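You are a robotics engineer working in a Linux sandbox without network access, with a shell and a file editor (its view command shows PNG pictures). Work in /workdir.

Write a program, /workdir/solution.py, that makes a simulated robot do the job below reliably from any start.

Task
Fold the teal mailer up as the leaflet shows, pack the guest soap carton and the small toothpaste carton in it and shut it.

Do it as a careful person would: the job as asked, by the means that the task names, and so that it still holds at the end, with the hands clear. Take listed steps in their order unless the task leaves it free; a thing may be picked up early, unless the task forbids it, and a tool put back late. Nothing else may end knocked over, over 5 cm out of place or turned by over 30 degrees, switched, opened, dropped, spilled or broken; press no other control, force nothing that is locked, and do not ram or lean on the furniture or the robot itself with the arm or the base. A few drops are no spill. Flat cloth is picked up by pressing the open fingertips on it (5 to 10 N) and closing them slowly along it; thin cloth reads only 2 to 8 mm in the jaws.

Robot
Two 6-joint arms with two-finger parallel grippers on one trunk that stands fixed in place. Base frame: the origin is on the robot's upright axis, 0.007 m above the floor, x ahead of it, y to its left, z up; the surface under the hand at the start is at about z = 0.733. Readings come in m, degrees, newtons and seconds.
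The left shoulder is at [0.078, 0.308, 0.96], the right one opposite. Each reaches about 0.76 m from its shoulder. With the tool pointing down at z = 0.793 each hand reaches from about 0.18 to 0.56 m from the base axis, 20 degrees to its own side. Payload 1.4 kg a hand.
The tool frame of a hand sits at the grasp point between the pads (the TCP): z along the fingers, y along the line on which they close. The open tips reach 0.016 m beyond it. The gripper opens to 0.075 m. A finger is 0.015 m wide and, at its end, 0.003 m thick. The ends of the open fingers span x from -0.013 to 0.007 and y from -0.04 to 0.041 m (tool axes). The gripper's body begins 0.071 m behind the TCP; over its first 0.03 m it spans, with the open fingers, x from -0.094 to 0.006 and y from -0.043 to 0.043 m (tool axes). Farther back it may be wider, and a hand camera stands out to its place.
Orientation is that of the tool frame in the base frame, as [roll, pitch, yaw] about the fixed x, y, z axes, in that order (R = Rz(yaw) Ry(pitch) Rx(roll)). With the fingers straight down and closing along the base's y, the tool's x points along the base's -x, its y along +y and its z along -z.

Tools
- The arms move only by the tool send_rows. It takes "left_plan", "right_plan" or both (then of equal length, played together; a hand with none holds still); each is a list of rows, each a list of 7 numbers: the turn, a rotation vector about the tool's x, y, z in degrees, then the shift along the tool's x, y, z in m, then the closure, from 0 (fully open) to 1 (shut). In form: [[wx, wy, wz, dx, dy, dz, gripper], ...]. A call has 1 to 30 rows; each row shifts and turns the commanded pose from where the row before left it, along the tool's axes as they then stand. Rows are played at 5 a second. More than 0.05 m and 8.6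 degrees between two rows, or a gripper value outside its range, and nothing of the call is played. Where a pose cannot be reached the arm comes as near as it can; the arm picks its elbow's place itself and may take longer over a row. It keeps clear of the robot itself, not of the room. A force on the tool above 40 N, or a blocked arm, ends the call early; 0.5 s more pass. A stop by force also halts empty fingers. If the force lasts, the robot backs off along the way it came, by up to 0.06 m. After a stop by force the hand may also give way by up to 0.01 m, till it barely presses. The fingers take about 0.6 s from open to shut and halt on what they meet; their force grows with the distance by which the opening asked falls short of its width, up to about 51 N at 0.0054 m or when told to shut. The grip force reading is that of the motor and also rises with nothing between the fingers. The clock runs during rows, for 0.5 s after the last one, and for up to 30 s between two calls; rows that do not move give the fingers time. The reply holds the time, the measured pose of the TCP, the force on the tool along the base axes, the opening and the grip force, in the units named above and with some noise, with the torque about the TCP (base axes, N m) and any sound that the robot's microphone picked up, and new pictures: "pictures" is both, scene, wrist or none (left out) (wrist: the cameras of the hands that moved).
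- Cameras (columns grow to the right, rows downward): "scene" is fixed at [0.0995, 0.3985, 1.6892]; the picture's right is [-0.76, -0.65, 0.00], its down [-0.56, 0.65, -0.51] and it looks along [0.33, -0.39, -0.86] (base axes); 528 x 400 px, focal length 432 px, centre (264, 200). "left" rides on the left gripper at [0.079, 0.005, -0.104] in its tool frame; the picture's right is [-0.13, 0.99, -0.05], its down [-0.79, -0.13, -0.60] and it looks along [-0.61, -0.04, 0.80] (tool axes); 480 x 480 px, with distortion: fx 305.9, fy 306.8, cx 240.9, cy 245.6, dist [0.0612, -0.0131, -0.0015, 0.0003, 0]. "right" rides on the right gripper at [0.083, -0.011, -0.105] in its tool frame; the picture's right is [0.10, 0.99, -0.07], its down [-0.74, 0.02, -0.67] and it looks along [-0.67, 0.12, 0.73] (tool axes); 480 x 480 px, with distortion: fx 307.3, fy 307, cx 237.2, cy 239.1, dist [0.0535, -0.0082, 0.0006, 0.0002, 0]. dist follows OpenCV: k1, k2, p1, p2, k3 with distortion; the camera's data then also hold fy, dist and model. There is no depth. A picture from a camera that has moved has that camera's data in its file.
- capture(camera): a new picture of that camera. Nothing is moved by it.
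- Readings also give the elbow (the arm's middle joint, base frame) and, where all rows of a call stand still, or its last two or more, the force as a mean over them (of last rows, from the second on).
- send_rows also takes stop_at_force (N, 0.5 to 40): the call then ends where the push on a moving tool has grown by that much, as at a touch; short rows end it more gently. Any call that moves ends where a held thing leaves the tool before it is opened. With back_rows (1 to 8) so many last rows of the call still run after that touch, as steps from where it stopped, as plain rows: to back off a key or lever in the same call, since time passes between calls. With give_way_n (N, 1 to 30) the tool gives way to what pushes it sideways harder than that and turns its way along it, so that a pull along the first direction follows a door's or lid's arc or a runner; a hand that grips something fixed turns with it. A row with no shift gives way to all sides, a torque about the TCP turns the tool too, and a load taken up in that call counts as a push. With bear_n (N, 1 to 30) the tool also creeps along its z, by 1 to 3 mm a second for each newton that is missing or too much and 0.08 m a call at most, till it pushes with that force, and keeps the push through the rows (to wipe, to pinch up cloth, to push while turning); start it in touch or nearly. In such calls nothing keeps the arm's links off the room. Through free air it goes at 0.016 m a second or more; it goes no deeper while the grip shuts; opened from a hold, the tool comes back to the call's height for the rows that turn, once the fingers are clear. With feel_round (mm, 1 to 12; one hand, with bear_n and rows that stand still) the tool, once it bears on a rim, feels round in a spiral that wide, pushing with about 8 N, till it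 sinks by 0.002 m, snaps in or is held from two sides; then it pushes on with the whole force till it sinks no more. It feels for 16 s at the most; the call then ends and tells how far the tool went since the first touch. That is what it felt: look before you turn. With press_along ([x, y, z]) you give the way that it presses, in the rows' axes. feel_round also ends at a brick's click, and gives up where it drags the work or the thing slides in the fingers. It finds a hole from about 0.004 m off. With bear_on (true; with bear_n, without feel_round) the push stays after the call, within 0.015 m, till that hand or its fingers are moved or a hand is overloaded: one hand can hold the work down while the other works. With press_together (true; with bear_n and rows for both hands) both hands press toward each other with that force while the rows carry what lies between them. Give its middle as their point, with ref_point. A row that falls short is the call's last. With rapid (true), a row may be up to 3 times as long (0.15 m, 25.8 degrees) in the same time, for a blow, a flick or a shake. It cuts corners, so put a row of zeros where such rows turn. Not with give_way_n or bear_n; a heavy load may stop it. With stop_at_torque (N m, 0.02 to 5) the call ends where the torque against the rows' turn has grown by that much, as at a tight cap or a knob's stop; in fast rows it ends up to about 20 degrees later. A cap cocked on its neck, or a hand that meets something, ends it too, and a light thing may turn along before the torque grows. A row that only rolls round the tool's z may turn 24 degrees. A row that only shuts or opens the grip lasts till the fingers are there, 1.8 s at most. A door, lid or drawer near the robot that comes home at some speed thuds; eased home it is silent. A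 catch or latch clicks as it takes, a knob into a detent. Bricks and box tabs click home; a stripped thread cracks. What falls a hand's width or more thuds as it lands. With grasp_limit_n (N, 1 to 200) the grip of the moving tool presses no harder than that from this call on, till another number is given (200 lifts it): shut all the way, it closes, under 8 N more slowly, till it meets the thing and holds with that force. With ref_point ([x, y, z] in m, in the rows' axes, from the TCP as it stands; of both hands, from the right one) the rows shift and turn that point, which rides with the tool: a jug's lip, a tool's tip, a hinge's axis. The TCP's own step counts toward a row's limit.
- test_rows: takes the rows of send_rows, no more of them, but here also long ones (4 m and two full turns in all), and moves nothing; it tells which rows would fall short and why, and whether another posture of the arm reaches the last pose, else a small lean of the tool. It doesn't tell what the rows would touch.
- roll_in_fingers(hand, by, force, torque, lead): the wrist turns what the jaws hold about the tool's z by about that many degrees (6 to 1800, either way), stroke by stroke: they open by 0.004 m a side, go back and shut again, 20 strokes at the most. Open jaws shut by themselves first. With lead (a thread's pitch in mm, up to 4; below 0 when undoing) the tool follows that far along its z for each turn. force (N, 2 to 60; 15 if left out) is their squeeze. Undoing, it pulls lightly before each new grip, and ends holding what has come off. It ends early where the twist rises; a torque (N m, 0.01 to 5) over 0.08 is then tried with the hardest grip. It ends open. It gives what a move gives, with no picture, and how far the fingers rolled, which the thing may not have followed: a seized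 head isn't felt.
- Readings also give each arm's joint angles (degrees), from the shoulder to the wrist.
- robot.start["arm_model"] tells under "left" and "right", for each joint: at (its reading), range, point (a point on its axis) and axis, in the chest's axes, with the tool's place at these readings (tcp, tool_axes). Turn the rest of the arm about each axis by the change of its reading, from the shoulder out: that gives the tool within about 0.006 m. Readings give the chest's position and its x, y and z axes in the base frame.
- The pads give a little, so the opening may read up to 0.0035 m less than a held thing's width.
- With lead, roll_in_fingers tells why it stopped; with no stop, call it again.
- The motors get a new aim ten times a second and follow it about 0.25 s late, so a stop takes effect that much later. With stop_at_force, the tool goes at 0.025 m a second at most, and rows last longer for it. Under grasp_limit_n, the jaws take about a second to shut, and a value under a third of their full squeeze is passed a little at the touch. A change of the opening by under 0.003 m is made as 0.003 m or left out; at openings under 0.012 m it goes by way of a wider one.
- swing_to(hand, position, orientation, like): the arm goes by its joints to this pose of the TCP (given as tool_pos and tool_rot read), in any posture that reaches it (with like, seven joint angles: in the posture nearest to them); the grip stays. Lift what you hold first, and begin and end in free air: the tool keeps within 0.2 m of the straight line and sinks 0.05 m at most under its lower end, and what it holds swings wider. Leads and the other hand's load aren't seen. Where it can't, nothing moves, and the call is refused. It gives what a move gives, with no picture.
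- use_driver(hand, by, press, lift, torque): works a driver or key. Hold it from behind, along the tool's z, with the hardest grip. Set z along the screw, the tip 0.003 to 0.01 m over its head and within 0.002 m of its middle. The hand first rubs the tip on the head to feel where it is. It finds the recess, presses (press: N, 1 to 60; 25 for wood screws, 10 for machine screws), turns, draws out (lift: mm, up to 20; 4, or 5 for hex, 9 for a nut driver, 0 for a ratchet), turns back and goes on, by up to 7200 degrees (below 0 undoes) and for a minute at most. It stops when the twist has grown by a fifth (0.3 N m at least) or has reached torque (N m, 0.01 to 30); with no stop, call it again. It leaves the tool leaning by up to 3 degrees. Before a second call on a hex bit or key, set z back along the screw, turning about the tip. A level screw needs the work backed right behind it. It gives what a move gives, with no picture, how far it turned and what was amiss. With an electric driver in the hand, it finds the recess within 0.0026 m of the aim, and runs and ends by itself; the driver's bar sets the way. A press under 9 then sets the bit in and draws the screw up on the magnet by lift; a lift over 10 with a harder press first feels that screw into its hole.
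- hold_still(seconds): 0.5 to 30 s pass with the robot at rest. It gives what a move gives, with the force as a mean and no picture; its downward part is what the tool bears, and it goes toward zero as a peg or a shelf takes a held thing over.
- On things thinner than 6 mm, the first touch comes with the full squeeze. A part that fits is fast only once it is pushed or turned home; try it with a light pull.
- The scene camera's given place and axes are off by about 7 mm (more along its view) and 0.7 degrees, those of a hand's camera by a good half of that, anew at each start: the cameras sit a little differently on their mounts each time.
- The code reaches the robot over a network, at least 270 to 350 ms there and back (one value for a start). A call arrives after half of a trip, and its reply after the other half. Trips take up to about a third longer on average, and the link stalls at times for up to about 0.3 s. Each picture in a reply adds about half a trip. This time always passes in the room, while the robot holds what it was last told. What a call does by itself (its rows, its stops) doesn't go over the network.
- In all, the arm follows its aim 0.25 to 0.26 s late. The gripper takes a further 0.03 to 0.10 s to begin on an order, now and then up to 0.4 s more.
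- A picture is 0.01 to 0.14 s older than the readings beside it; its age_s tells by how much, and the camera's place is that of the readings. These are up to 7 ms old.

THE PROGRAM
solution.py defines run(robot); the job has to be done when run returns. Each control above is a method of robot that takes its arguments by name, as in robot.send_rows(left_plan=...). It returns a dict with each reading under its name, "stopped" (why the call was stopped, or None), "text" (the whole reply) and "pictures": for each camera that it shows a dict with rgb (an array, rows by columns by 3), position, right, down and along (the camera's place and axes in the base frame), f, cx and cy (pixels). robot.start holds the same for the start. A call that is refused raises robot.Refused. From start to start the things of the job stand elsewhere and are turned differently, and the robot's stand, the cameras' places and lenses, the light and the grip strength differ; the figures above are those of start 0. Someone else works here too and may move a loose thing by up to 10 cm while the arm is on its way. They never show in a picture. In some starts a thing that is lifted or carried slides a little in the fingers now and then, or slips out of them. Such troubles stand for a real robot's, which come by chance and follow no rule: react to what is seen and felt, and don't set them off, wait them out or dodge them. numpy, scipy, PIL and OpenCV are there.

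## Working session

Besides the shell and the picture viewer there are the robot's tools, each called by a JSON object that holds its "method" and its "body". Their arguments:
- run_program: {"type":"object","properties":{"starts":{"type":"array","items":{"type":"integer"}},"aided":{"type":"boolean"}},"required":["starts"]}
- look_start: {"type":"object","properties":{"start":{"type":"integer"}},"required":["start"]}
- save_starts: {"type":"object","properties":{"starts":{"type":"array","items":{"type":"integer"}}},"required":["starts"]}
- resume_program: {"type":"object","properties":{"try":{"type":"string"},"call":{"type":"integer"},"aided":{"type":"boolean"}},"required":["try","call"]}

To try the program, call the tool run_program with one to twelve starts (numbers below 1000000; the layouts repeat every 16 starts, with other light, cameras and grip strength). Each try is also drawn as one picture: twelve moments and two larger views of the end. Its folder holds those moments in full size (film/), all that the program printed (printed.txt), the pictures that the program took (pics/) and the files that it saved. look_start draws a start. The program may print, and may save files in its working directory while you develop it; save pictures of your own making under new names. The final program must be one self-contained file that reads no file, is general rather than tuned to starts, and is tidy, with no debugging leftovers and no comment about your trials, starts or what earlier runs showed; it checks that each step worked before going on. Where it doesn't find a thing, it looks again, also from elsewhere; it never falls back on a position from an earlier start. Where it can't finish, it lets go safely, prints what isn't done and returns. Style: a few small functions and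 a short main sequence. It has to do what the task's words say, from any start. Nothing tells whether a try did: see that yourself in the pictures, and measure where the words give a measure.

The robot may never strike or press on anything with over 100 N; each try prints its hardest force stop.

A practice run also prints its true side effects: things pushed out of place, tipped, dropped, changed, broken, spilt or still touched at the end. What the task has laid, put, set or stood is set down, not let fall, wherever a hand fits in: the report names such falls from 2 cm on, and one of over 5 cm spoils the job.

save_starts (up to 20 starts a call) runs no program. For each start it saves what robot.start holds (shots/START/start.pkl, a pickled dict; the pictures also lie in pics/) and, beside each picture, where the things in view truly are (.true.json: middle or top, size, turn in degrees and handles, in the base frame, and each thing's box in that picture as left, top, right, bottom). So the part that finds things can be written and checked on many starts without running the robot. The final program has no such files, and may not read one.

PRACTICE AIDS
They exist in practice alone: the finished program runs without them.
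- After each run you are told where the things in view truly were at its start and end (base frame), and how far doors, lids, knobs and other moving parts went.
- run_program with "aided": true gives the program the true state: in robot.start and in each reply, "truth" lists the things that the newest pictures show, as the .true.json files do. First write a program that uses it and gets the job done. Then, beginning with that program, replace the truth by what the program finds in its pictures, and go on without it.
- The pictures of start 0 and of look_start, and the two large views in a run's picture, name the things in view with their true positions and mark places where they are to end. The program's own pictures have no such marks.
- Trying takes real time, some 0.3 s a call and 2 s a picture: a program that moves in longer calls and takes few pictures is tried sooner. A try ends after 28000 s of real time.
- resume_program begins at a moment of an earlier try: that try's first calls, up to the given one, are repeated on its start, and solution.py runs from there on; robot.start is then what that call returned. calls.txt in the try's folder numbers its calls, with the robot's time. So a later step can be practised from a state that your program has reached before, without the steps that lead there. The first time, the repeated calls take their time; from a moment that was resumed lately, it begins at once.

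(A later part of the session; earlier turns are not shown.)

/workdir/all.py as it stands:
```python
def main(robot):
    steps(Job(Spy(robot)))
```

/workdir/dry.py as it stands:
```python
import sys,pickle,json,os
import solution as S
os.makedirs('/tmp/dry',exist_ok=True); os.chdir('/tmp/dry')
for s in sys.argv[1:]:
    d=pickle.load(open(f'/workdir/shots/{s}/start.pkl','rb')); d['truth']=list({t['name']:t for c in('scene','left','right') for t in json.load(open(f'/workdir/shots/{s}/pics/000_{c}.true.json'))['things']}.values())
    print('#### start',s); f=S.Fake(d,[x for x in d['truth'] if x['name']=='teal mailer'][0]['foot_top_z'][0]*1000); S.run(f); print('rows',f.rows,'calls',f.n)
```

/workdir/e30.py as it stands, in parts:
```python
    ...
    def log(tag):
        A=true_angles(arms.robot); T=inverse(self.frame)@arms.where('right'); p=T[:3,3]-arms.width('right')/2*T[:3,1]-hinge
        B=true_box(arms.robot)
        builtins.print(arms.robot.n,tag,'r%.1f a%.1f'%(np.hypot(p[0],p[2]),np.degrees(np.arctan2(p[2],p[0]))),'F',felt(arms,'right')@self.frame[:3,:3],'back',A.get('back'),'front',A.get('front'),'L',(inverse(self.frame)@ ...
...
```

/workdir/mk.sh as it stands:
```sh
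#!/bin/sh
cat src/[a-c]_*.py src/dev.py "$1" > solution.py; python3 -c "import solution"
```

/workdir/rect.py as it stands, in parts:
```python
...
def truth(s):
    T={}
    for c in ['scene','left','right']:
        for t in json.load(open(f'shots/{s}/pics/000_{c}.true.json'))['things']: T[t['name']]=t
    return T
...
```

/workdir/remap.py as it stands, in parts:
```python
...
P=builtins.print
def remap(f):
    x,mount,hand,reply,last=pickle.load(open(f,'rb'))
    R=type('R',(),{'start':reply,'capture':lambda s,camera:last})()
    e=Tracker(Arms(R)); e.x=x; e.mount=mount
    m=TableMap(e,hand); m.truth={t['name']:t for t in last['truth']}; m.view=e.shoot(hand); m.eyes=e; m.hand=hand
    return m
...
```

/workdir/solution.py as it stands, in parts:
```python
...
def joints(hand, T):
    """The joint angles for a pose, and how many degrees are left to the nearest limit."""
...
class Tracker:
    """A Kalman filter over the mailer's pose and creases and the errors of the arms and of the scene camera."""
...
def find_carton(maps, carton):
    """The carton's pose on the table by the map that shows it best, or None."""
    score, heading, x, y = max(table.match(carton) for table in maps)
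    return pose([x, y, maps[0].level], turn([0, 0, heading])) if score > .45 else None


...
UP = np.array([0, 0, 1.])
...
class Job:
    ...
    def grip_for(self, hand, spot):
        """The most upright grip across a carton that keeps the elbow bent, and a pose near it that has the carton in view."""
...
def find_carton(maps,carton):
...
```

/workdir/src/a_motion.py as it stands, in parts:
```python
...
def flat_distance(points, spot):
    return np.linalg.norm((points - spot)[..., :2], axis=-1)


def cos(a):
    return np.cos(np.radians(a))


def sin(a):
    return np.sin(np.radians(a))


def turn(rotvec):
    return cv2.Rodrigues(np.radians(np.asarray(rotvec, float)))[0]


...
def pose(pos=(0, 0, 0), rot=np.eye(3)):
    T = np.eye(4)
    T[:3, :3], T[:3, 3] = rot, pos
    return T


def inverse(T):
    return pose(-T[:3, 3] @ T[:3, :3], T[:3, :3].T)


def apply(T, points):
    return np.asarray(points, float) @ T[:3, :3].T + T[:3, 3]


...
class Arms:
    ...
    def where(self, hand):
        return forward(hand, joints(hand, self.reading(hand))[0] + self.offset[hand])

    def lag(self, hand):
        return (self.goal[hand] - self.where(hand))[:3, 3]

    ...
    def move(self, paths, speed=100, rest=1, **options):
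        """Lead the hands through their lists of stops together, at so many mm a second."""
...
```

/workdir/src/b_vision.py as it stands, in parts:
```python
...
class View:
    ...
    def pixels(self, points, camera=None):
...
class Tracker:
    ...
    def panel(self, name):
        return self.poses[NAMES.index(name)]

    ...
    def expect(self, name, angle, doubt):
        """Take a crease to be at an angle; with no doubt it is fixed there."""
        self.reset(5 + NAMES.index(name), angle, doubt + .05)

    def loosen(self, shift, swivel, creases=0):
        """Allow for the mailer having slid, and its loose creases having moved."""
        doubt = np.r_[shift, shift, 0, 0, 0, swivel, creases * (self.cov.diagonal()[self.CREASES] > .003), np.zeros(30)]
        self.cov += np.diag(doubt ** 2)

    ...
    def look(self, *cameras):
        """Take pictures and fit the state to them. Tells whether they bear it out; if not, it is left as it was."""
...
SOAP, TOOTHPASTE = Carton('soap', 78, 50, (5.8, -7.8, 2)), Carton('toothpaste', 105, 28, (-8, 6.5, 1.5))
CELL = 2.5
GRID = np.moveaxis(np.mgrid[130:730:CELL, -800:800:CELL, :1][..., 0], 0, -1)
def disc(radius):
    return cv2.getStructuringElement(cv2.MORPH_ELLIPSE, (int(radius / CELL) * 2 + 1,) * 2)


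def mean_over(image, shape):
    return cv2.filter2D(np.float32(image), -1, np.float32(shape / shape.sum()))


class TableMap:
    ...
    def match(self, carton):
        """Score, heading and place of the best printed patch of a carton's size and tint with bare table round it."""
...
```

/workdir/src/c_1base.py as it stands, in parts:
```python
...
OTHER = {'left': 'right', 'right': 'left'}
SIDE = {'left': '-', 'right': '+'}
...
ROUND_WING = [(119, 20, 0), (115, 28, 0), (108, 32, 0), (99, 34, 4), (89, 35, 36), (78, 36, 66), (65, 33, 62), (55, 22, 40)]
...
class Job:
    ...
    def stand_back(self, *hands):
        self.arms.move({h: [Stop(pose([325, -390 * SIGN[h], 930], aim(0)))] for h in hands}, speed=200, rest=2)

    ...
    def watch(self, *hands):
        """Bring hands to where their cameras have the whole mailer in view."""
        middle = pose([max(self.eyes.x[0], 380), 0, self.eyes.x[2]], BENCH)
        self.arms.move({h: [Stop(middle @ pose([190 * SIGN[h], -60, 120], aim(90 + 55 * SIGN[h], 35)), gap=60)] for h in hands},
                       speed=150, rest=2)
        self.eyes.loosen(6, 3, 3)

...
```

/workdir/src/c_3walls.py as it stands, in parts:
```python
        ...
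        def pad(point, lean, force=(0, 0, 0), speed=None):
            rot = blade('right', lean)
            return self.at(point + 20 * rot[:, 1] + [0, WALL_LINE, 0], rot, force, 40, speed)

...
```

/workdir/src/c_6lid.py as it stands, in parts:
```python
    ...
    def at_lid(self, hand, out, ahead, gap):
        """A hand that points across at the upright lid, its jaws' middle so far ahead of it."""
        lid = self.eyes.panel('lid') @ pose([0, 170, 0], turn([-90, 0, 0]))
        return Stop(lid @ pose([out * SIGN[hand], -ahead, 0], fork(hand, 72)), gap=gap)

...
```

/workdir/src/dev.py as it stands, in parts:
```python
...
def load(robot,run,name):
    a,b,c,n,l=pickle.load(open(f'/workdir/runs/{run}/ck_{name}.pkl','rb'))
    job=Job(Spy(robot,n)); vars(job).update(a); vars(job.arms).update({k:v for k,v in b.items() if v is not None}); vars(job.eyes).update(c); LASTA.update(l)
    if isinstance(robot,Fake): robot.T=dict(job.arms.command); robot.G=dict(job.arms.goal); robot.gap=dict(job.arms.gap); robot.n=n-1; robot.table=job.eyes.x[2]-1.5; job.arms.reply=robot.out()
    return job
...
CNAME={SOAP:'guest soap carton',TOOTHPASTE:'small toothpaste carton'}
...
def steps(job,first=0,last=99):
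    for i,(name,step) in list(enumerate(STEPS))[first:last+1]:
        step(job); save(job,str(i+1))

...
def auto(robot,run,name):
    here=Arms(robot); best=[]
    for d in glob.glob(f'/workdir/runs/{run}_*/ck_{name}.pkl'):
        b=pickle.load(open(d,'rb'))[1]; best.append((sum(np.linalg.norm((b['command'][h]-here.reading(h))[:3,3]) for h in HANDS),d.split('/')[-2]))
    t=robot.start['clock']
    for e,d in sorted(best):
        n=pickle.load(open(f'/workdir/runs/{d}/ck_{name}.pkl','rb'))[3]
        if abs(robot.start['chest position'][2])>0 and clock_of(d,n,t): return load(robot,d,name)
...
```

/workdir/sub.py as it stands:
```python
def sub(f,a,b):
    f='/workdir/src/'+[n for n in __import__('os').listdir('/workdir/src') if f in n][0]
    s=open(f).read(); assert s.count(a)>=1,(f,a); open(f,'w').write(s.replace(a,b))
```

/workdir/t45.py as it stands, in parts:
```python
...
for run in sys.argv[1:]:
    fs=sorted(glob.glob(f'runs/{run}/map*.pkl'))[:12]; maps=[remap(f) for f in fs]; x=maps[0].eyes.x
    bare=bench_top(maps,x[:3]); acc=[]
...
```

```bash
cd /workdir && ./trc 087_start58 8 30 14; echo; ./trc 087_start62 8 28 20
```

```text
423 fold_wing l-62,50,107 F-3,2,1 w2 r120,24,115 F0,-3,0 w0 px=391 pyaw=89 wingR=31
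424 fold_wing l-63,51,106 F-3,1,1 w2 r114,12,114 F-1,-1,0 w0 px=393 wingR=54
425 fold_wing l-63,51,106 F-2,1,2 w2 r103,15,115 F-1,0,0 w4 wingR=70
426 fold_wing l-63,52,106 F-2,0,2 w2 r94,34,117 F-2,0,0 w36 X=413 px=395 pyaw=91 sx=440 wingR=84
427 fold_wing l-63,51,106 F-2,0,2 w2 r79,45,118 F-1,1,0 w66 wingR=107
428 fold_wing l-63,52,106 F-2,-1,1 w2 r67,45,114 F0,1,1 w62 X=415 sx=442 sy=-9 syaw=92 wingR=123 yaw=-88
429 fold_wing l-64,52,106 F-2,-1,1 w2 r61,51,114 F-2,2,0 w40 Y=-10 px=397 sz=743 wingR=145
430 fold_wing l-66,54,106 F-2,-1,1 w2 r54,51,112 F-2,2,0 w6 X=417 Y=-7 px=399 py=-10 sx=444 sy=-5 wingR=172
431 fold_lid l-164,58,111 F2,0,-1 w40 X=423 Y=-2 px=405 py=-4 sx=450 sy=-1 syaw=90 yaw=-90
432 fold_wing l-126,53,109 F0,-1,1 w0 X=421 Y=2 px=403 py=-1 sy=2 wingL=18
433 fold_wing l-124,34,110 F0,-3,1 w0 r47,54,112 F1,3,1 w6 X=419 Y=5 px=401 py=1 sx=446 sy=6 syaw=92 wingL=40 yaw=-88
434 fold_wing l-121,18,110 F1,-1,1 w0 r46,54,112 F1,2,1 w6 wingL=58
435 fold_wing l-113,21,114 F2,0,0 w0 r45,54,112 F1,1,2 w6 wingL=66
436 fold_wing l-104,22,115 F1,0,0 w4 r45,54,112 F1,0,2 w6 wingL=79
437 fold_wing l-95,34,114 F2,1,0 w36 r50,58,112 F-1,0,1 w6 X=428 Y=0 px=409 py=-3 pyaw=89 sx=455 sy=0 syaw=90 wingL=71 yaw=-90
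438 fold_wing l-74,59,120 F0,0,0 w66 r47,57,112 F0,-1,1 w6 X=426 Y=2 px=407 py=0 sx=453 sy=3 wingL=39
439 fold_wing l-66,56,117 F-1,0,0 w62 r47,57,112 F1,-1,1 w6
440 fold_wing l-58,58,117 F0,0,1 w40 r48,57,112 F1,-1,1 w6 wingL=37
441 fold_wing l-56,56,117 F5,2,-3 w34 r48,57,112 F1,0,1 w6 X=428 lid=1
442 fold_wing l-164,56,111 F1,0,-1 w60 px=409 sx=455
443 fold_wing l-123,47,109 F0,1,0 w0
444 fold_wing l-118,19,110 F-1,-1,2 w0 r50,62,113 F1,1,1 w6 X=432 px=413 sx=459 wingL=39
445 fold_wing l-117,31,115 F0,1,0 w0 r49,63,113 F1,-1,1 w6
446 fold_wing l-109,26,115 F-1,0,1 w0 r48,62,113 F1,-1,1 w6
447 fold_wing l-101,28,115 F-1,0,1 w4 r49,62,113 F1,-2,1 w6 wingL=37
448 fold_wing l-93,41,114 F0,0,0 w36 r50,63,113 F1,-1,1 w6 X=435 px=415 pyaw=87 sx=462 sy=1 syaw=88 wingL=5 yaw=-92
449 fold_wing l-83,53,115 F2,1,-1 w65 r55,67,112 F-1,-2,0 w6 X=443 Y=-1 px=423 pyaw=84 sx=470 sy=-3 syaw=85 wingL=-13 yaw=-96
450 fold_wing l-71,62,114 F7,3,-1 w62 r61,70,112 F-4,-2,-1 w6 X=449 Y=-5 px=429 py=-5 pyaw=82 sx=475 sy=-8 syaw=83 yaw=-98
451 fold_wing l-47,62,118 F5,3,0 w40 r58,69,112 F-5,-2,0 w6 X=447 Y=-1 lid=-1 px=427 py=-1 sx=473 sy=-5 wingL=-7
452 fold_wing l-53,53,106 F0,0,0 w0 r52,65,112 F0,-1,1 w6 X=440 Y=4 flap=67 px=419 py=4 pyaw=84 sx=466 sy=2 syaw=85 wingL=-5 yaw=-95

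454 fold_wing l-62,53,109 F-3,-2,2 w2 r61,52,117 F-2,2,0 w40 X=414 py=-4 sy=1 wingR=144
455 fold_wing l-66,56,109 F-1,-1,1 w2 r53,53,114 F-2,2,0 w6 X=416 Y=5 px=399 py=0 sx=443 sy=5 wingL=2 wingR=172
456 fold_lid l-165,59,110 F2,1,-1 w40 X=422 Y=9 px=405 py=5 sx=449 sy=8 syaw=89 wingL=-1
457 fold_wing l-126,56,108 F1,-1,0 w0 Y=11 py=7 sy=11 wingL=18
458 fold_wing l-123,36,110 F1,-3,1 w0 r49,56,115 F0,3,0 w6 X=418 Y=13 px=401 py=9 sx=444 sy=13 wingL=40
459 fold_wing l-119,22,110 F2,0,1 w0 r48,55,115 F0,2,0 w6 wingL=57
460 fold_wing l-111,23,114 F2,0,1 w0 r47,55,115 F0,1,0 w6 wingL=66
461 fold_wing l-102,22,116 F1,0,1 w4 r47,55,115 F0,1,0 w6 wingL=79
462 fold_wing l-96,36,116 F4,1,-1 w36 r50,59,115 F-1,0,0 w6 X=426 Y=11 lid=0 px=408 py=7 sx=452 sy=10 wingL=67 yaw=-91
463 fold_wing l-74,59,120 F1,1,1 w67 r46,57,115 F0,-1,1 w6 X=423 Y=15 px=406 py=11 sx=450 sy=14 wingL=39
464 fold_wing l-66,55,116 F0,0,1 w63 r46,57,114 F1,-1,1 w6
465 fold_wing l-58,60,118 F0,0,0 w40 r46,57,114 F1,-1,1 w6 wingL=36
466 fold_wing l-57,59,117 F5,1,-3 w33 r47,58,114 F1,0,1 w6 lid=1 wingL=34
467 fold_wing l-164,57,110 F2,1,-1 w60 X=425 wingL=36
468 fold_wing l-123,49,110 F0,0,0 w0 px=408 wingL=38
469 fold_wing l-122,26,111 F0,-1,0 w0 r49,60,114 F0,2,0 w6 sx=452 wingL=59
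470 fold_wing l-117,24,114 F1,1,0 w0 r48,59,114 F1,1,1 w6 wingL=64
471 fold_wing l-111,24,116 F1,0,0 w0 r47,59,115 F1,0,1 w6 lid=0 wingL=71
472 fold_wing l-103,23,117 F1,0,0 w4 r47,59,115 F1,0,1 w6 wingL=82
473 fold_wing l-96,38,117 F3,1,-1 w37 r49,60,114 F0,0,0 w6 X=427 Y=12 px=410 py=9 pyaw=88 sx=454 sy=11 wingL=70
474 fold_wing l-75,53,118 F0,-1,1 w66 r49,60,114 F-1,0,0 w6 wingL=42
475 fold_wing l-64,54,117 F0,0,0 w62 r49,60,114 F0,-1,0 w6
476 fold_wing l-55,57,117 F0,0,0 w40 r49,60,114 F0,-1,0 w6
477 fold_wing l-53,55,117 F3,1,-1 w33 r49,61,114 F0,0,0 w6 wingL=46
478 fold_wing l-164,58,111 F2,0,0 w60 wingL=42
479 fold_wing l-123,49,110 F0,0,0 w0
480 fold_wing l-120,37,111 F0,-1,1 w0 r50,61,114 F0,2,0 w6 wingL=54
481 fold_wing l-116,36,115 F1,1,0 w0 r49,61,115 F0,0,0 w6 wingL=60
```

```bash
cd /workdir && cut -c1-220 runs/087_start53/log.txt | tail -22; echo; cut -c1-220 runs/087_start50/log.txt | grep -n "soap\|tooth\|EXC\|ck"; tail -8 runs/087_start50/trace.txt
```

```text
SEARCH [340.  10. -95.]
[11] look s186/194 l170/196 r182/198 [333  16 -95] err[-1  0 -5] 
[15] look s184/198 l201/223 r190/210 [332  14 -95] err[-2 -2 -4] 
[19] look s145/168 l145/175 r160/170 [328  15 -95] err[-6 -1  0] 
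[22] look s144/165 l149/175 r162/171 [327  16 -95] err[-7 -1  1] 
== ck 1 call 22
[41] soap 0.36[-18 -26]-1 0.15x 1.09[-6 -4]-1 0.35x 1.10[-6  6]-1 0.44x 0.19x 0.13x 1.08[-6 14]4 0.09x 1.13[-10   4]-1 0.44x
[41] tooth 0.13x 0.20[-31 -30]83 0.32x 0.58[-11 -10]-2 0.29x 0.58[-11 -10]3 0.09x 0.25x 0.26x 0.22x 0.28x 0.55[-16  -8]3
[44] soap 1.18[-8  4]-1
[58] tooth 0.22[-8 -8]3
[77] soap -0.23x 0.16x 1.01[-8 -5]0 0.36x 1.02[-5  8]0 0.43x 0.17[25 18]10 0.15x 1.08[-8 10]0 0.11x 0.93[-18   8]-5 0.42x
[77] tooth 0.06x 0.19[-28 -28]83 0.36x 0.59[-11 -10]-2 0.30x 0.57[-11 -10]3 0.08x 0.30x 0.26x 0.23x 0.28x 0.53[-16  -8]3
[79] tooth 0.31[-11  -8]3
[98] soap -0.23x 0.16x 1.01[-8 -5]0 0.35x 1.00[-5  8]0 0.42x 0.20[22 20]10 0.14x 1.07[-8 10]0 0.09x 0.93[-18   8]-5 0.42x
[98] tooth 0.06x 0.20[-28 -30]83 0.37x 0.59[-11 -10]-2 0.28x 0.56[-11 -10]3 0.10x 0.28x 0.25x 0.22x 0.28x 0.53[-16  -8]3
[100] tooth 0.28[-11  -8]3
[119] soap -0.23x 0.16x 0.96[-8 -5]0 0.35x 1.01[-5  5]0 0.43x 0.21[20 20]10 0.12x 1.07[-8 10]0 0.09x 0.93[-18   8]-5 0.44x
[119] tooth 0.07x 0.20[-28 -28]83 0.34x 0.60[-11 -10]-2 0.28x 0.56[-11 -10]3 0.10x 0.26x 0.27x 0.23x 0.28x 0.54[-16  -8]3
[121] tooth 0.31[-11  -8]3
[140] soap -0.23x 0.15x 0.98[-8 -2]0 0.35x 1.00[-5  8]0 0.42x 0.17x 0.12x 1.08[-8 10]0 0.10x 0.93[-18   8]-5 0.43x
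[140] tooth 0.06x 0.19[-28 -28]83 0.36x 0.58[-11 -10]-2 0.27x 0.56[ -8 -10]3 0.08x 0.26x 0.26x 0.23x 0.28x 0.53[-16  -8]3
EXC Trouble('the toothpaste cannot be picked up') [('steps', 1649), ('make_room', 890), ('pick', 861)]

6:== ck 1 call 22
7:[41] soap 1.10[ 0 -2]-1 0.59[ 2 -4]-1 0.19x 0.18x 0.18x 0.27x -0.04x 0.32x 0.18x 0.27x -0.01x 0.31x
8:[41] tooth 0.37x 0.32x 0.28x 0.81[-2 14]0 0.23x 0.91[ 1 -9]0 0.00x 1.03[  1 -14]0 0.24x 0.95[ -4 -19]0 -0.03x 0.71[21 31]0
9:[44] soap 0.96[ 8 -9]-1
10:== ck 2 call 55
23:[143] look s124/144 l87/103 r212/225 [403 -31 -12] err[ 0 -5  0] front=90/88 back=81/82 fearR=-10/-12 bearR=-4/-5 fearL=-10/-12 bearL=-6/-5
24:require front 90 62/64 back 81 56/63
25:== ck 3 call 143
29:[166] look s158/171 l168/177 r201/208 [424   2 -90] err[ 2 -6 -1] back=77/nan
30:== ck 4 call 166
34:[194] look l47/54 r174/186 [422   3 -90] err[ 2 -5  0] back=62/63 bearR=85/86
43:== ck 5 call 262
45:[273] look r124/145 [420  -2 -91] err[ 1 -9  0] front=92/88 back=88/87 fearL=89/93
46:   [291] TEXT ['heard: click, click']
50:   [321] TEXT ['heard: click, click']
53:== ck 6 call 330
54:[334] soap 0.71[12  0]-6
55:EXC Trouble("a place is out of the left hand's reach") [('steps', 1649), ('<lambda>', 1383), ('pack', 934), ('pick', 854), ('_dev_move', 1587), ('move', 231), ('within_reach', 186)]
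322 let_go l-94,7,16 F0,-1,2 w36
323 let_go l-88,-16,92 F-0,0,-1 w36
325 let_go r91,15,26 F-1,2,-3 w36 X=422 back=89
326 let_go r90,-4,97 F0,-1,0 w36
327 watch l-193,-55,124 F1,1,-4 w60 r191,-63,120 F-0,0,-0 w60 front=89
331 stand_back l-395,-93,181 F-0,0,-2 w60 r388,-111,178 F-0,0,2 w60
332 pick l-370,139,79 F1,1,-5 w75
333 pick l-370,139,79 F1,1,-5 w75
```

```bash
cd /workdir && cat remap.py; python3 remap.py t 087_start53:58 087_start53:79; ls runs/087_start53/pics | sed -n 28,40p
```

```text
from solution import *
import solution as S
P=builtins.print
def remap(f):
    x,mount,hand,reply,last=pickle.load(open(f,'rb'))
    R=type('R',(),{'start':reply,'capture':lambda s,camera:last})()
    e=Tracker(Arms(R)); e.x=x; e.mount=mount
    m=TableMap(e,hand); m.truth={t['name']:t for t in last['truth']}; m.view=e.shoot(hand); m.eyes=e; m.hand=hand
    return m
def panel(m,carton,S_=300):
    b=m.match(carton); t=m.truth.get(CNAME[carton]); im=np.uint8(m.view.rgb).copy()
    def rect(h,x,y,z): return apply(pose([x,y,z],turn([0,0,h])),np.array([(1,1,0),(1,-1,0),(-1,-1,0),(-1,1,0)])*[carton.length/2,carton.width/2,0])
    cv2.polylines(im,[np.int32(m.view.pixels(rect(*b[1:4],m.level+19)))],True,(255,0,0),1)
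    im=cv2.resize(im[::-1,::-1],(S_,S_),interpolation=cv2.INTER_AREA)
    c=np.array(t['centre'][:2])*1000 if t else np.array(b[2:4]); i,j=np.int32((c-GRID[0,0,:2])/CELL)
    r=np.clip(m.colour[1]@carton.tint,-1,1); v=np.uint8(np.dstack([128+127*r,128+80*m.rough,128-127*r])*(.35+.65*m.known[...,None]))
    v=np.pad(v,((50,50),(50,50),(0,0)))[i:i+100,j:j+100][::-1,::-1]
    return np.vstack([im,cv2.resize(v,(S_,S_),interpolation=cv2.INTER_NEAREST)]),b,t
if __name__=='__main__':
    out=[]
    for a in sys.argv[2:]:
        run,n=a.split(':'); p,b,t=panel(remap(f'runs/{run}/map{int(n):04d}.pkl'),{'s':SOAP,'t':TOOTHPASTE}[sys.argv[1]],260); out.append(p); P(a,np.round(b,2),t and (t['centre'],t['yaw']))
    cv2.imwrite('v/a.png',np.hstack(out)[...,::-1])
087_start53:58 [   0.2   15.   332.5 -297.5] ([0.341, -0.29, 0.758], -168.0)
087_start53:79 [   0.3   15.   330.  -297.5] ([0.341, -0.29, 0.758], -168.0)
021_scene.png
022_left.json
022_left.png
023_right.json
023_right.png
024_scene.json
024_scene.png
025_left.json
025_left.png
026_right.json
026_right.png
030_left.json
030_left.png
```

View /workdir/v/a.png

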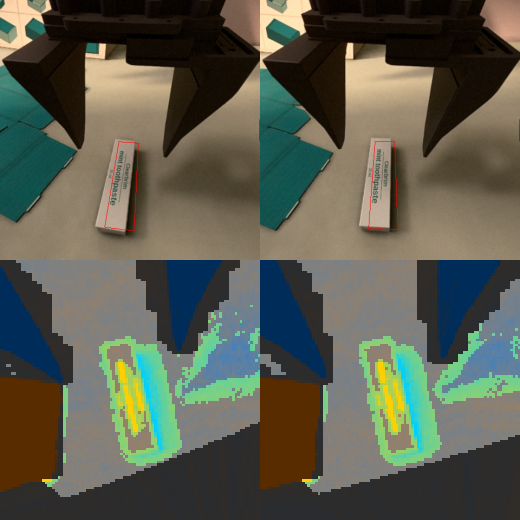

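```bash
cd /workdir && cat t43.py t44.py; ls runs | grep -c . ; df -h . | tail -1
```

```text
from remap import *
C=pickle.load(open('near.pkl','rb')); G0=S.GRID; tiles=[]
for f,n,t,w,d in C:
    c=SOAP if n=='soap' else TOOTHPASTE
    m=TableMap.__new__(TableMap); vars(m).update(d); S.GRID=G0[w]; b=m.match(c); S.GRID=G0
    x,mount,hand,reply,last=pickle.load(open(f,'rb')); R=type('R',(),{'start':reply,'capture':lambda s,camera:last})()
    e=Tracker(Arms(R)); e.x=x; e.mount=mount; v=e.shoot(hand); im=np.uint8(v.rgb).copy()
    px=v.pixels(apply(pose([*b[2:],x[2]+17.5],turn([0,0,b[1]])),np.array([(1,1,0),(1,-1,0),(-1,-1,0),(-1,1,0)])*[c.length/2,c.width/2,0]))
    cv2.polylines(im,[np.int32(px)],True,(255,0,0),2); cx,cy=np.int32(px.mean(0).clip(0,479))
    im=cv2.resize(np.pad(im,((130,130),(130,130),(0,0)))[cy:cy+260,cx:cx+260][::-1,::-1],(100,100),interpolation=cv2.INTER_AREA)
    cv2.putText(im,'%s/%s %.2f'%(f[6:8],f.split('start')[1].split('/')[0],b[0]),(1,96),0,.4,(0,0,255),1); tiles.append(im)
tiles+=[tiles[0]*0]*(-len(tiles)%13)
cv2.imwrite('v/a.png',np.vstack([np.hstack(tiles[i:i+13]) for i in range(0,len(tiles),13)])[...,::-1])
from remap import *
from multiprocessing import Pool
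cv2.setNumThreads(1)
def one(d):
    f,st,near=d; m=remap(f); o=[]
    for c in SOAP,TOOTHPASTE:
        b=m.match(c); t=m.truth.get(CNAME[c]); o.append((c.name,f[5:-4].replace('/map0',':'),near,b,t is not None and np.hypot(*(np.array(b[2:])-np.array(t['centre'][:2])*1000))<60))
    return o
if __name__=='__main__':
    D=[d for d in pickle.load(open('maps.pkl','rb')) if d[0][5:8]>='073']
    R=sum(Pool(2).map(one,D),[]); pickle.dump(R,open('scores.pkl','wb'))
    for n in 'soap','toothpaste':
        F=sorted([(round(float(r[3][0]),2),r[1]) for r in R if r[0]==n and not r[4]])[::-1]; P(n,'false',F[:8])
        best={}
        for r in R:
            if r[0]==n and r[4] and not r[2]: k=int(r[1].split('start')[1].split(':')[0]); best[k]=max(best.get(k,0),round(float(r[3][0]),2))
        P(' best true in scans',sorted(best.items()))
149
/dev/vda        252G  8.4G   73G  11% /
```

```bash
cd /workdir && cat > t50.py <<'E'
# collect close-up maps (the looks of pick) of all runs >= 73, one per start and carton
from remap import *
out=[];seen=set()
for d in sorted(glob.glob('runs/0[7-9]*_start*')):
    if d[5:8]<'073' or not os.path.exists(d+'/log.txt'): continue
    st=int(d.split('start')[1])
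    for l in open(d+'/log.txt'):
        m=re.match(r'\[(\d+)\] (soap|tooth) (\S+)',l)
        if m and l.count('.')==1 and (st,m[2]) not in seen:
            f=f'{d}/map{int(m[1]):04d}.pkl'
            if os.path.exists(f) and not m[3].endswith('x'): seen.add((st,m[2])); out.append((st,m[2],f))
pickle.dump(sorted(out),open('close.pkl','wb'))
tiles=[]
for st,n,f in sorted(out):
    if n!='tooth': continue
    m=remap(f); c=TOOTHPASTE; b=m.match(c); v=m.view; im=np.uint8(v.rgb).copy()
    px=v.pixels(apply(pose([*b[2:],m.level+19],turn([0,0,b[1]])),np.array([(1,1,0),(1,-1,0),(-1,-1,0),(-1,1,0)])*[c.length/2,c.width/2,0]))
    cv2.polylines(im,[np.int32(px)],True,(255,0,0),1); cx,cy=np.int32(px.mean(0).clip(0,479))
    im=cv2.resize(np.pad(im,((120,120),(120,120),(0,0)))[cy:cy+240,cx+40:cx+200][::-1,::-1],(100,150),interpolation=cv2.INTER_AREA)
    cv2.putText(im,'%d %.2f'%(st,b[0]),(1,146),0,.45,(0,0,255),1); tiles.append(im)
tiles+=[tiles[0]*0]*(-len(tiles)%12)
cv2.imwrite('v/a.png',np.vstack([np.hstack(tiles[i:i+12]) for i in range(0,len(tiles),12)])[...,::-1])
E
python3 t50.py
```

```text
(no output)
```

View /workdir/v/a.png

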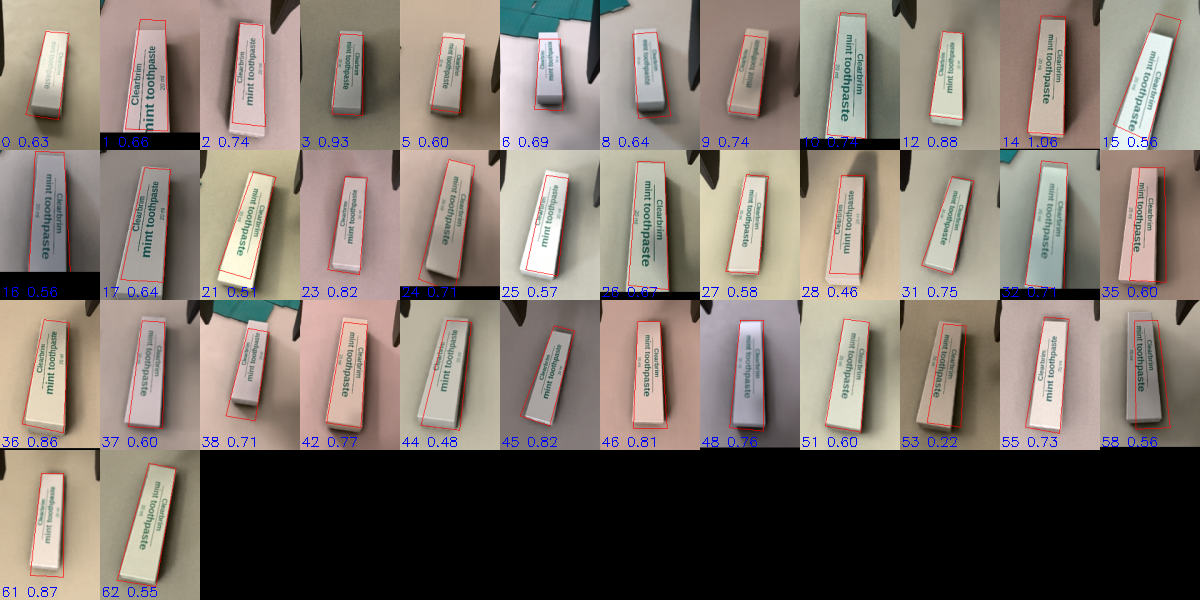

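```bash
cd /workdir && cat > t51.py <<'E'
# data set: first scan of each start + close-ups; true and false scores of match variants
from remap import *
from multiprocessing import Pool
cv2.setNumThreads(1)
def dataset():
    D=[];seen=set()
    for d in sorted(glob.glob('runs/0[7-9]*_start*'))[::-1]:
        st=int(d.split('start')[1]); fs=sorted(glob.glob(d+'/map*.pkl'))
        if d[5:8]<'073' or st in seen or len(fs)<12 or int(fs[0][-8:-4])>40: continue
        seen.add(st); D+=[(f,st,None) for f in fs if int(f[-8:-4])<int(fs[0][-8:-4])+18][:12]
    return D+[(f,st,n) for st,n,f in pickle.load(open('close.pkl','rb'))]
def features(m,carton):
    x, y = np.mgrid[-95:96:CELL, -95:96:CELL]
    ring = abs(np.hypot(x, y) - 83) < 12
    clutter = 1 - mean_over(m.bare, ring) / (mean_over(m.known, ring) + .03)
    blank = np.interp(mean_over(m.rough, disc(22)), [0, .2], [.5, 0])
    bright = np.interp(m.colour.max(-1), [-.8, -.4], [0, 1]) * m.known
    foot, top = np.interp(m.colour @ carton.tint, [.1, .8, 5, 7], [0, 1, 1, -1]) * bright
    solid = np.minimum(abs(foot), abs(top))
    sc=[]
    for heading in range(-90, 90, 5):
        out = np.maximum(abs(x * cos(heading) + y * sin(heading)) - carton.length / 2, abs(y * cos(heading) - x * sin(heading)) - carton.width / 2)
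        inside, rim = np.clip(.5 - out / 4, 0, 1), np.clip(2 - abs(out - 7) / 3, 0, 1)
        square = .7 * m.rough * (1 + cos(4 * (m.grain - heading)))
        sc.append(mean_over(top + solid + square, inside) / 2 - mean_over(solid, rim) - clutter - blank)
    return np.array(sc)
def split(m,c,sc):
    t=m.truth.get(CNAME[c]); s=sc.max(0); h=sc.argmax(0)*5-90
    near=flat_distance(GRID,np.array(t['centre'])*1000)<70 if t else np.zeros(s.shape,bool)
    o=[]
    for k in near,~near:
        i=np.where(k,s,-9).argmax(); o.append((float(np.where(k,s,-9).flat[i]),int(h.flat[i]),*GRID.reshape(-1,3)[i,:2]))
    return o
def one(d):
    f,st,n=d; m=remap(f)
    return [(c.name[:5],f[5:-4].replace('/map0',':'),st,n,*split(m,c,FN(m,c))) for c in CS if n in(None,c.name[:5])]
def evaluate(fn,cs=(SOAP,TOOTHPASTE)):
    global FN,CS; FN=fn; CS=cs
    with Pool(2) as p: R=sum(p.map(one,dataset()),[])
    for c in cs:
        n=c.name[:5]; Q=[r for r in R if r[0]==n]
        P(n,'false',*['%.2f %s(%d,%d)'%(r[5][0],r[1],*r[5][2:]) for r in sorted(Q,key=lambda r:-r[5][0])[:8]])
        T={};F={}
        for r in Q:
            if not r[3]: T[r[2]]=max(T.get(r[2],-9),r[4][0]); F[r[2]]=max(F.get(r[2],-9),r[5][0])
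        P(' scans',*['%d:%.2f/%.2f'%(k,T[k],F[k]) for k in sorted(T,key=lambda k:T[k]-F[k])[:10]])
        P(' close',*['%d:%.2f/%.2f'%(r[2],r[4][0],r[5][0]) for r in sorted([r for r in Q if r[3]],key=lambda r:r[4][0])[:10]])
    return R
if __name__=='__main__': pickle.dump(evaluate(features),open('scores.pkl','wb'))
E
time python3 t51.py
```

```text
soap false 0.49 083_start35:041(420,-307) 0.48 083_start35:032(420,-305) 0.48 077_start3:041(420,-310) 0.48 077_start3:032(422,-307) 0.47 087_start51:032(420,-307) 0.47 087_start51:041(417,-310) 0.46 083_start45:038(365,-480) 0.45 079_start29:038(367,-485)
 scans 42:0.90/0.37 61:1.04/0.45 58:0.98/0.36 24:1.03/0.40 9:1.10/0.45 29:1.10/0.45 27:1.06/0.41 25:1.09/0.43 32:1.00/0.34 14:1.04/0.37
 close 5:0.42/0.02 2:0.76/0.01 23:0.83/-0.36 0:0.84/-0.09 42:0.86/-0.24 35:0.89/-0.18 14:0.89/-0.30 34:0.89/0.08 32:0.91/-0.01 8:0.91/-0.13
tooth false 0.65 077_start3:029(175,-317) 0.56 077_start3:034(727,282) 0.48 083_start34:037(205,552) 0.48 073_start5:020(130,-415) 0.47 077_start14:040(277,522) 0.47 079_start21:031(727,282) 0.46 079_start25:028(460,252) 0.46 079_start17:028(380,367)
 scans 44:0.55/0.44 25:0.63/0.46 28:0.64/0.41 58:0.54/0.28 53:0.58/0.32 35:0.67/0.41 37:0.75/0.46 34:0.77/0.48 51:0.68/0.38 17:0.77/0.46
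 close 53:0.22/-0.10 28:0.46/0.01 44:0.48/-0.18 21:0.51/0.04 62:0.55/-0.03 15:0.56/0.03 16:0.56/-0.29 58:0.56/-0.01 25:0.57/-0.02 27:0.58/-0.05
real	5m18.848s
user	9m31.635s
sys	0m28.327s
```

```bash
cd /workdir && cat > t52.py <<'E'
from t51 import *
R=pickle.load(open('scores.pkl','rb'))
def feat(r):
    n,f,st,near,tb,fb=r; run,k=f.split(':'); m=remap(f'runs/{run}/map{int(k):04d}.pkl'); c=SOAP if n=='soap' else TOOTHPASTE; o=[]
    for lab,b in((1,tb),(0,fb)):
        if b[0]<(.2 if lab else .3): continue
        u,v=np.mgrid[-70:71:2.5,-45:46:2.5]; h=b[1]
        I=np.stack([(b[2]+u*cos(h)-v*sin(h)-130)/CELL,(b[3]+u*sin(h)+v*cos(h)+800)/CELL])
        g=lambda a:map_coordinates(np.float32(a),I,order=1,mode='nearest')
        o.append((n,f,st,near,lab,b[0],np.dstack([g(m.colour[1][...,i]) for i in range(3)]+[g(m.known),g(m.rough)])))
    return o
if __name__=='__main__':
    with Pool(2) as p: C=sum(p.map(feat,[r for r in R if r[4][0]>.2 or r[5][0]>.3]),[])
    pickle.dump(C,open('cands.pkl','wb'))
    rows=[]
    for n,c in('tooth',TOOTHPASTE),:
        T=[x for x in C if x[0]==n and x[4] and (x[3] or x[5]>.5)]; T=sorted(T,key=lambda x:x[5]); F=sorted([x for x in C if x[0]==n and not x[4]],key=lambda x:-x[5])
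        for L in T[:16],T[16:32],F[:16]:
            t=[]
            for x in L:
                r=np.clip(x[6][...,:3]@c.tint/2,-1,1); im=cv2.resize(np.uint8(np.dstack([128+127*r,128+0*r,128-127*r])*(.35+.65*x[6][...,3:4])),None,fx=2,fy=2,interpolation=0); cv2.putText(im,'%d %.2f'%(x[2],x[5]),(1,110),0,.35,(255,255,255),1); t.append(im)
            rows.append(np.hstack(t))
    cv2.imwrite('v/a.png',np.vstack(rows)[...,::-1])
E
time python3 t52.py
```

```text
real	0m56.126s
user	1m46.348s
sys	0m4.579s
```

View /workdir/v/a.png

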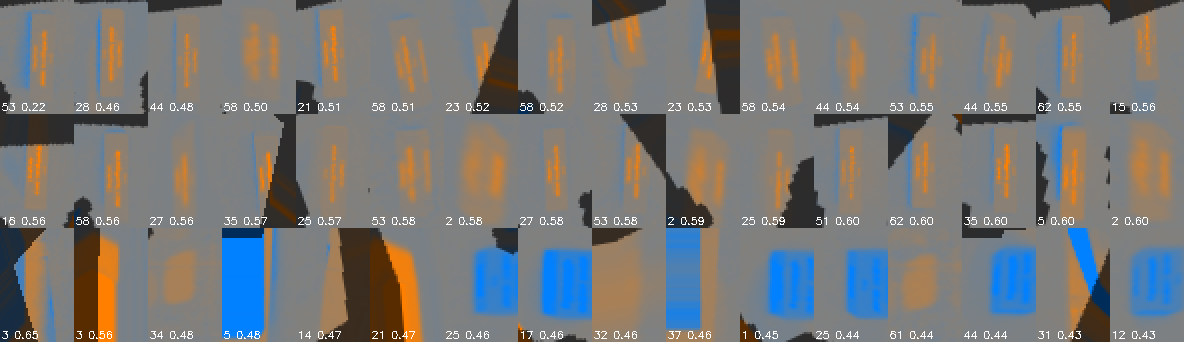

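```bash
cd /workdir && cat > t53.py <<'E'
from t51 import *
def f2(m,carton):
    x, y = np.mgrid[-95:96:CELL, -95:96:CELL]
    ring = abs(np.hypot(x, y) - 83) < 12
    clutter = 1 - mean_over(m.bare, ring) / (mean_over(m.known, ring) + .03)
    blank = np.interp(mean_over(m.rough, disc(22)), [0, .2], [.5, 0])
    bright = np.interp(m.colour.max(-1), [-.8, -.4], [0, 1]) * m.known
    tint=m.colour @ carton.tint
    foot, top = np.interp(tint, [.1, .8, 5, 7], [0, 1, 1, -1]) * bright
    solid = np.minimum(abs(foot), abs(top))
    ink=np.interp(cv2.morphologyEx(tint[1],cv2.MORPH_TOPHAT,disc(20)),[0,1,5,7],[0,1,1,0])*bright[1]
    sc=[]
    for heading in range(-90, 90, 5):
        along,across=abs(x * cos(heading) + y * sin(heading)), abs(y * cos(heading) - x * sin(heading))
        out = np.maximum(along - carton.length / 2, across - carton.width / 2)
        inside, rim = np.clip(.5 - out / 4, 0, 1), np.clip(2 - abs(out - 7) / 3, 0, 1)
        square = .7 * m.rough * (1 + cos(4 * (m.grain - heading)))
        lettering=mean_over(ink,(along<30)&(across<8))-mean_over(np.where(m.known,ink,.3),(abs(along-52)<12)&(across<14))
        sc.append(mean_over(top + solid + square, inside) / 2 - mean_over(solid, rim) - clutter - blank+.7*lettering)
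    return np.array(sc)
if __name__=='__main__': pickle.dump(evaluate(f2,(TOOTHPASTE,)),open('scores2.pkl','wb'))
E
time python3 t53.py
```

```text
tooth false 0.98 079_start17:028(382,372) 0.96 077_start3:029(175,-325) 0.94 073_start9:028(497,277) 0.94 079_start16:028(470,192) 0.94 079_start20:028(457,200) 0.92 087_start48:028(465,190) 0.92 079_start27:028(357,162) 0.91 077_start6:031(392,375)
 scans 16:1.07/0.94 62:1.03/0.89 53:0.95/0.81 25:0.88/0.74 20:1.09/0.94 44:0.91/0.75 17:1.14/0.98 51:1.01/0.85 9:1.11/0.94 2:1.02/0.86
 close 53:0.55/0.11 44:0.77/-0.33 28:0.80/0.08 51:0.83/-0.29 21:0.83/-0.04 15:0.84/-0.08 25:0.86/-0.11 58:0.86/-0.12 62:0.87/-0.09 5:0.90/-0.03
real	4m47.134s
user	8m43.981s
sys	0m19.420s
```

```bash
cd /workdir && python3 - <<'E'
s=open('t53.py').read()
s=s.replace("ink=np.interp(cv2.morphologyEx(tint[1],cv2.MORPH_TOPHAT,disc(20)),[0,1,5,7],[0,1,1,0])*bright[1]","ink=np.interp(tint[1],[-1,1,4,6],[-1,1,1,-1])*bright[1]")
s=s.replace("mean_over(np.where(m.known,ink,.3),(abs(along-52)<12)&(across<14))","mean_over(np.where(m.known,abs(top),.3),(abs(along-carton.length/2-8)<12)&(across<14))")
s=s.replace(".7*lettering",".5*lettering").replace("(f2,(TOOTHPASTE,))","(f2)")
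open('t53.py','w').write(s)
E
(python3 t53.py > t53.out 2>&1 &) ; python3 - <<'E'
from solution import *
P=builtins.print
a,b,c,n,l=pickle.load(open('runs/087_start50/ck_6.pkl','rb'))
P(b['offset'],a['cartons'])
job=Job.__new__(Job); job.eyes=Tracker.__new__(Tracker); vars(job.eyes).update(c)
spot=list(a['cartons'].values())[0]
from remap import remap
m=remap('runs/087_start50/map0334.pkl'); P(m.match(SOAP),m.truth['guest soap carton'])
seen=S_=find_carton([m],SOAP) if 0 else pose([*m.match(SOAP)[2:],m.level],turn([0,0,m.match(SOAP)[1]]))
for s in spot,seen:
    g,w=job.grip_for('left',s)
    for T in g,pose(30*UP)@g,w: P(joints('left',T))
E
grep -n "sx=\|sy=" runs/087_start50/trace.txt | cut -c1-150 | head
```

```text
{'left': array([-1.3, -1.6,  1.4, -3.3,  0.4, -1.6]), 'right': array([-2.1,  0.3, -0. ,  2.3, -0.1,  1.5])} {('soap', 78, 50, (5.8, -7.8, 2)): array([[  0. ,   1. ,   0. , 555. ],
       [ -1. ,   0. ,   0. , 362.5],
       [  0. ,   0. ,   1. , 747.4],
       [  0. ,   0. ,   0. ,   1. ]]), ('toothpaste', 105, 28, (-8, 6.5, 1.5)): array([[   0.6,   -0.8,    0. ,  375. ],
       [   0.8,    0.6,    0. , -655. ],
       [   0. ,    0. ,    1. ,  747.4],
       [   0. ,    0. ,    0. ,    1. ]])}
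(np.float64(0.7140492796897888), 85, np.float64(560.0), np.float64(372.5)) {'name': 'guest soap carton', 'centre': [0.548, 0.373, 0.758], 'size': [0.082, 0.053, 0.02], 'yaw': 91.0, 'tilt': 0, 'foot_top_z': [0.748, 0.768]}
(array([ 12.3,  65.9,  51. ,  63.1,  -0. , -77.7]), np.float64(22.894967791586097))
(array([ 12.3,  63.8,  48.1,  68.1,  -0. , -77.7]), np.float64(17.94183203071026))
(array([ 13.1,  63.4,  39.8,  76.8,  -0. , -76.9]), np.float64(9.20930235935711))
(array([ 3.2, 62.6, 57.2, 60.2,  0. , 98.2]), np.float64(17.807348942722967))
(array([ 3.2, 60.3, 54.6, 65. ,  0. , 98.2]), np.float64(17.807348942722967))
(array([ 2.3, 58.1, 49.7, 72.2,  0. , 97.3]), np.float64(13.811892075048135))
1:1 survey X=470 Y=-225 Z=750 px=374 py=-641 pyaw=-125 pz=759 sx=525 sy=29 syaw=96 sz=758 yaw=-137
16:46 pick l-136,213,7 F0,0,0 w52 sx=523
17:47 set_down l-140,211,10 F0,0,1 w52 sx=518 sy=31 sz=760
18:48 set_down l-290,304,15 F0,-0,2 w52 sx=481 sy=191 syaw=-179 sz=770
19:49 set_down l-375,463,16 F-0,-0,1 w52 sx=547 sy=372 syaw=91 sz=765
```

```bash
cd /workdir && cat sub.py && python3 - <<'E'
from sub import sub
sub('2cartons','''            watch = self.grip_for(hand, spot)[1]
''','''            grip, watch = self.grip_for(hand, spot)
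            if watch[:3, 1] @ arms.goal[hand][:3, 1] < -.7:
                self.stand_back(hand)
''')
sub('2cartons','''            grip = self.grip_for(hand, seen)[0]
''','''            grip = seen @ pose(rot=turn(180 * (seen[:3, 0] @ spot[:3, 0] < 0) * UP)) @ inverse(spot) @ grip
''')
sub('1base','''ROUND_WING = [(119, 20, 0), (115, 28, 0), (108, 32, 0), (99, 34, 4), (89, 35, 36), (78, 36, 66), (65, 33, 62), (55, 22, 40)]''',
'''ROUND_WING = [(118, 17, 26), (113, 25, 42), (106, 30, 54), (98, 33, 62), (88, 34, 66), (77, 35, 66), (65, 33, 62), (55, 22, 40)]''')
sub('6lid','''        arms, holder, flat = self.arms, OTHER[hand], 1 - UP
        for further in 0, 5, -5:
            arms.move({hand: [self.at_lid(hand, out, ahead, 0) for out, ahead in ((160, 0), (160, -25), (123, -20), (123, 8))]}, speed=50)
            force = 3 * self.eyes.panel('lid')[:3, 2]
            for out, ahead, gap in ROUND_WING:
                goal = pose(5 * UP - arms.lag(holder) * flat) @ self.at_lid(hand, out, ahead + further - gap / 2, gap).pose
''','''        arms, eyes, holder, flat = self.arms, self.eyes, OTHER[hand], 1 - UP
        for nearer in 0, 4, 8:
            arms.move({hand: [self.at_lid(hand, 165, 0, 60)]}, rest=2)
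            eyes.loosen(5, 2)
            eyes.look(hand, 'scene')
            arms.move({hand: [self.at_lid(hand, out, ahead, 0) for out, ahead in ((160, -25), (122, -20), (122, 5))]}, speed=50)
            force, slack = 3 * eyes.panel('lid')[:3, 2], arms.lag(holder)
            for out, ahead, gap in ROUND_WING:
                goal = pose(5 * UP + (slack - arms.lag(holder)) * flat) @ self.at_lid(hand, out, ahead - nearer - gap / 2, gap).pose
''')
sub('6lid','''                self.eyes.expect('wing' + SIDE[hand], 175, 3)
                return
            arms.move({hand: [self.at_lid(hand, 55, 2, 60), self.at_lid(hand, 160, 2, 60)]})
''','''                eyes.expect('wing' + SIDE[hand], 173, 2)
                return
            arms.move({hand: [self.at_lid(hand, 55, 2, 60)]})
            eyes.expect('wing' + SIDE[hand], 30, 15)
''')
E
./mk.sh all.py; python3 dry.py 12 2>&1 | tail -30 | cut -c1-200; cat t53.out
```

```text
def sub(f,a,b):
    f='/workdir/src/'+[n for n in __import__('os').listdir('/workdir/src') if f in n][0]
    s=open(f).read(); assert s.count(a)>=1,(f,a); open(f,'w').write(s.replace(a,b))
  !! call 110 hold_front r fing/front  -4 @10
== ck 5 call 139
  !! call 143 hold_side l fing/back ear-  -1 @8; arms motor-motor -1 @8
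  !! call 154 fold r fing/inner+  -1 @3
  !! call 160 fold_side r body/inner+  -10 @4
  !! call 161 fold_side arms motor-motor -2 @4
  !! call 162 fold_side r cyl/inner+  -1 @2
  !! call 164 seat_tabs r fing/front ear+  -3 @4; r fing/outer+  -6 @4; r fing/top+  -6 @4; r fing/inner+  -7 @4
  !! call 165 seat_tabs r fing/back ear+  -1 @0; r cyl/inner+  -9 @0
  !! call 169 hold_side r fing/outer+  -3 @12; r fing/top+  -3 @7; r fing/inner+  -3 @12
  !! call 180 fold l fing/inner-  -1 @3
  !! call 186 fold_side l body/inner-  -10 @4
  !! call 187 fold_side arms motor-motor -2 @4
  !! call 188 fold_side l cyl/inner-  -1 @2
  !! call 190 seat_tabs l fing/outer-  -6 @4; l fing/top-  -6 @4; l fing/inner-  -7 @4; l fing/front ear-  -3 @4
  !! call 191 seat_tabs l fing/back ear-  -1 @0; l cyl/inner-  -9 @0
== ck 6 call 196
  !! call 208 set_down l motor/flap  -10 @13
== ck 7 call 223
  !! call 234 set_down r motor/flap  -1 @12
  !! call 239 settle r motor/flap  -2 @17
== ck 8 call 249
  !! call 255 break_flap r fing/flap  -1 @0
  !! call 259 fold_flap r body/flap  -10 @15
  !! call 271 fold_wing r fing/wing+  -2 @12; r fing/lid  -2 @12; r body/wing+  -5 @12
  !! call 283 fold_wing l fing/wing-  -2 @12; l fing/lid  -2 @0; l body/wing-  -5 @12
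== ck 9 call 291
  !! call 297 tuck r fing/flap  -4 @5
== ck 10 call 312
rows 2617 calls 312
```

```bash
cd /workdir && cat > e32.py <<'E'
def main(robot):
    job=auto(robot,'087','8'); steps(job,8)
E
./mk.sh e32.py; grep "== ck 8" runs/087_start{51,58,62}/log.txt; head -3 runs/087_start51/calls.txt; sed -n 368,369p runs/087_start51/calls.txt | cut -c1-100
```

```text
runs/087_start51/log.txt:== ck 8 call 368
runs/087_start58/log.txt:== ck 8 call 406
runs/087_start62/log.txt:== ck 8 call 431
1 0.9 s swing_to
2 1.9 s swing_to
3 4.8 s send_rows
368 774.7 s send_rows
369 778.6 s send_rows
```

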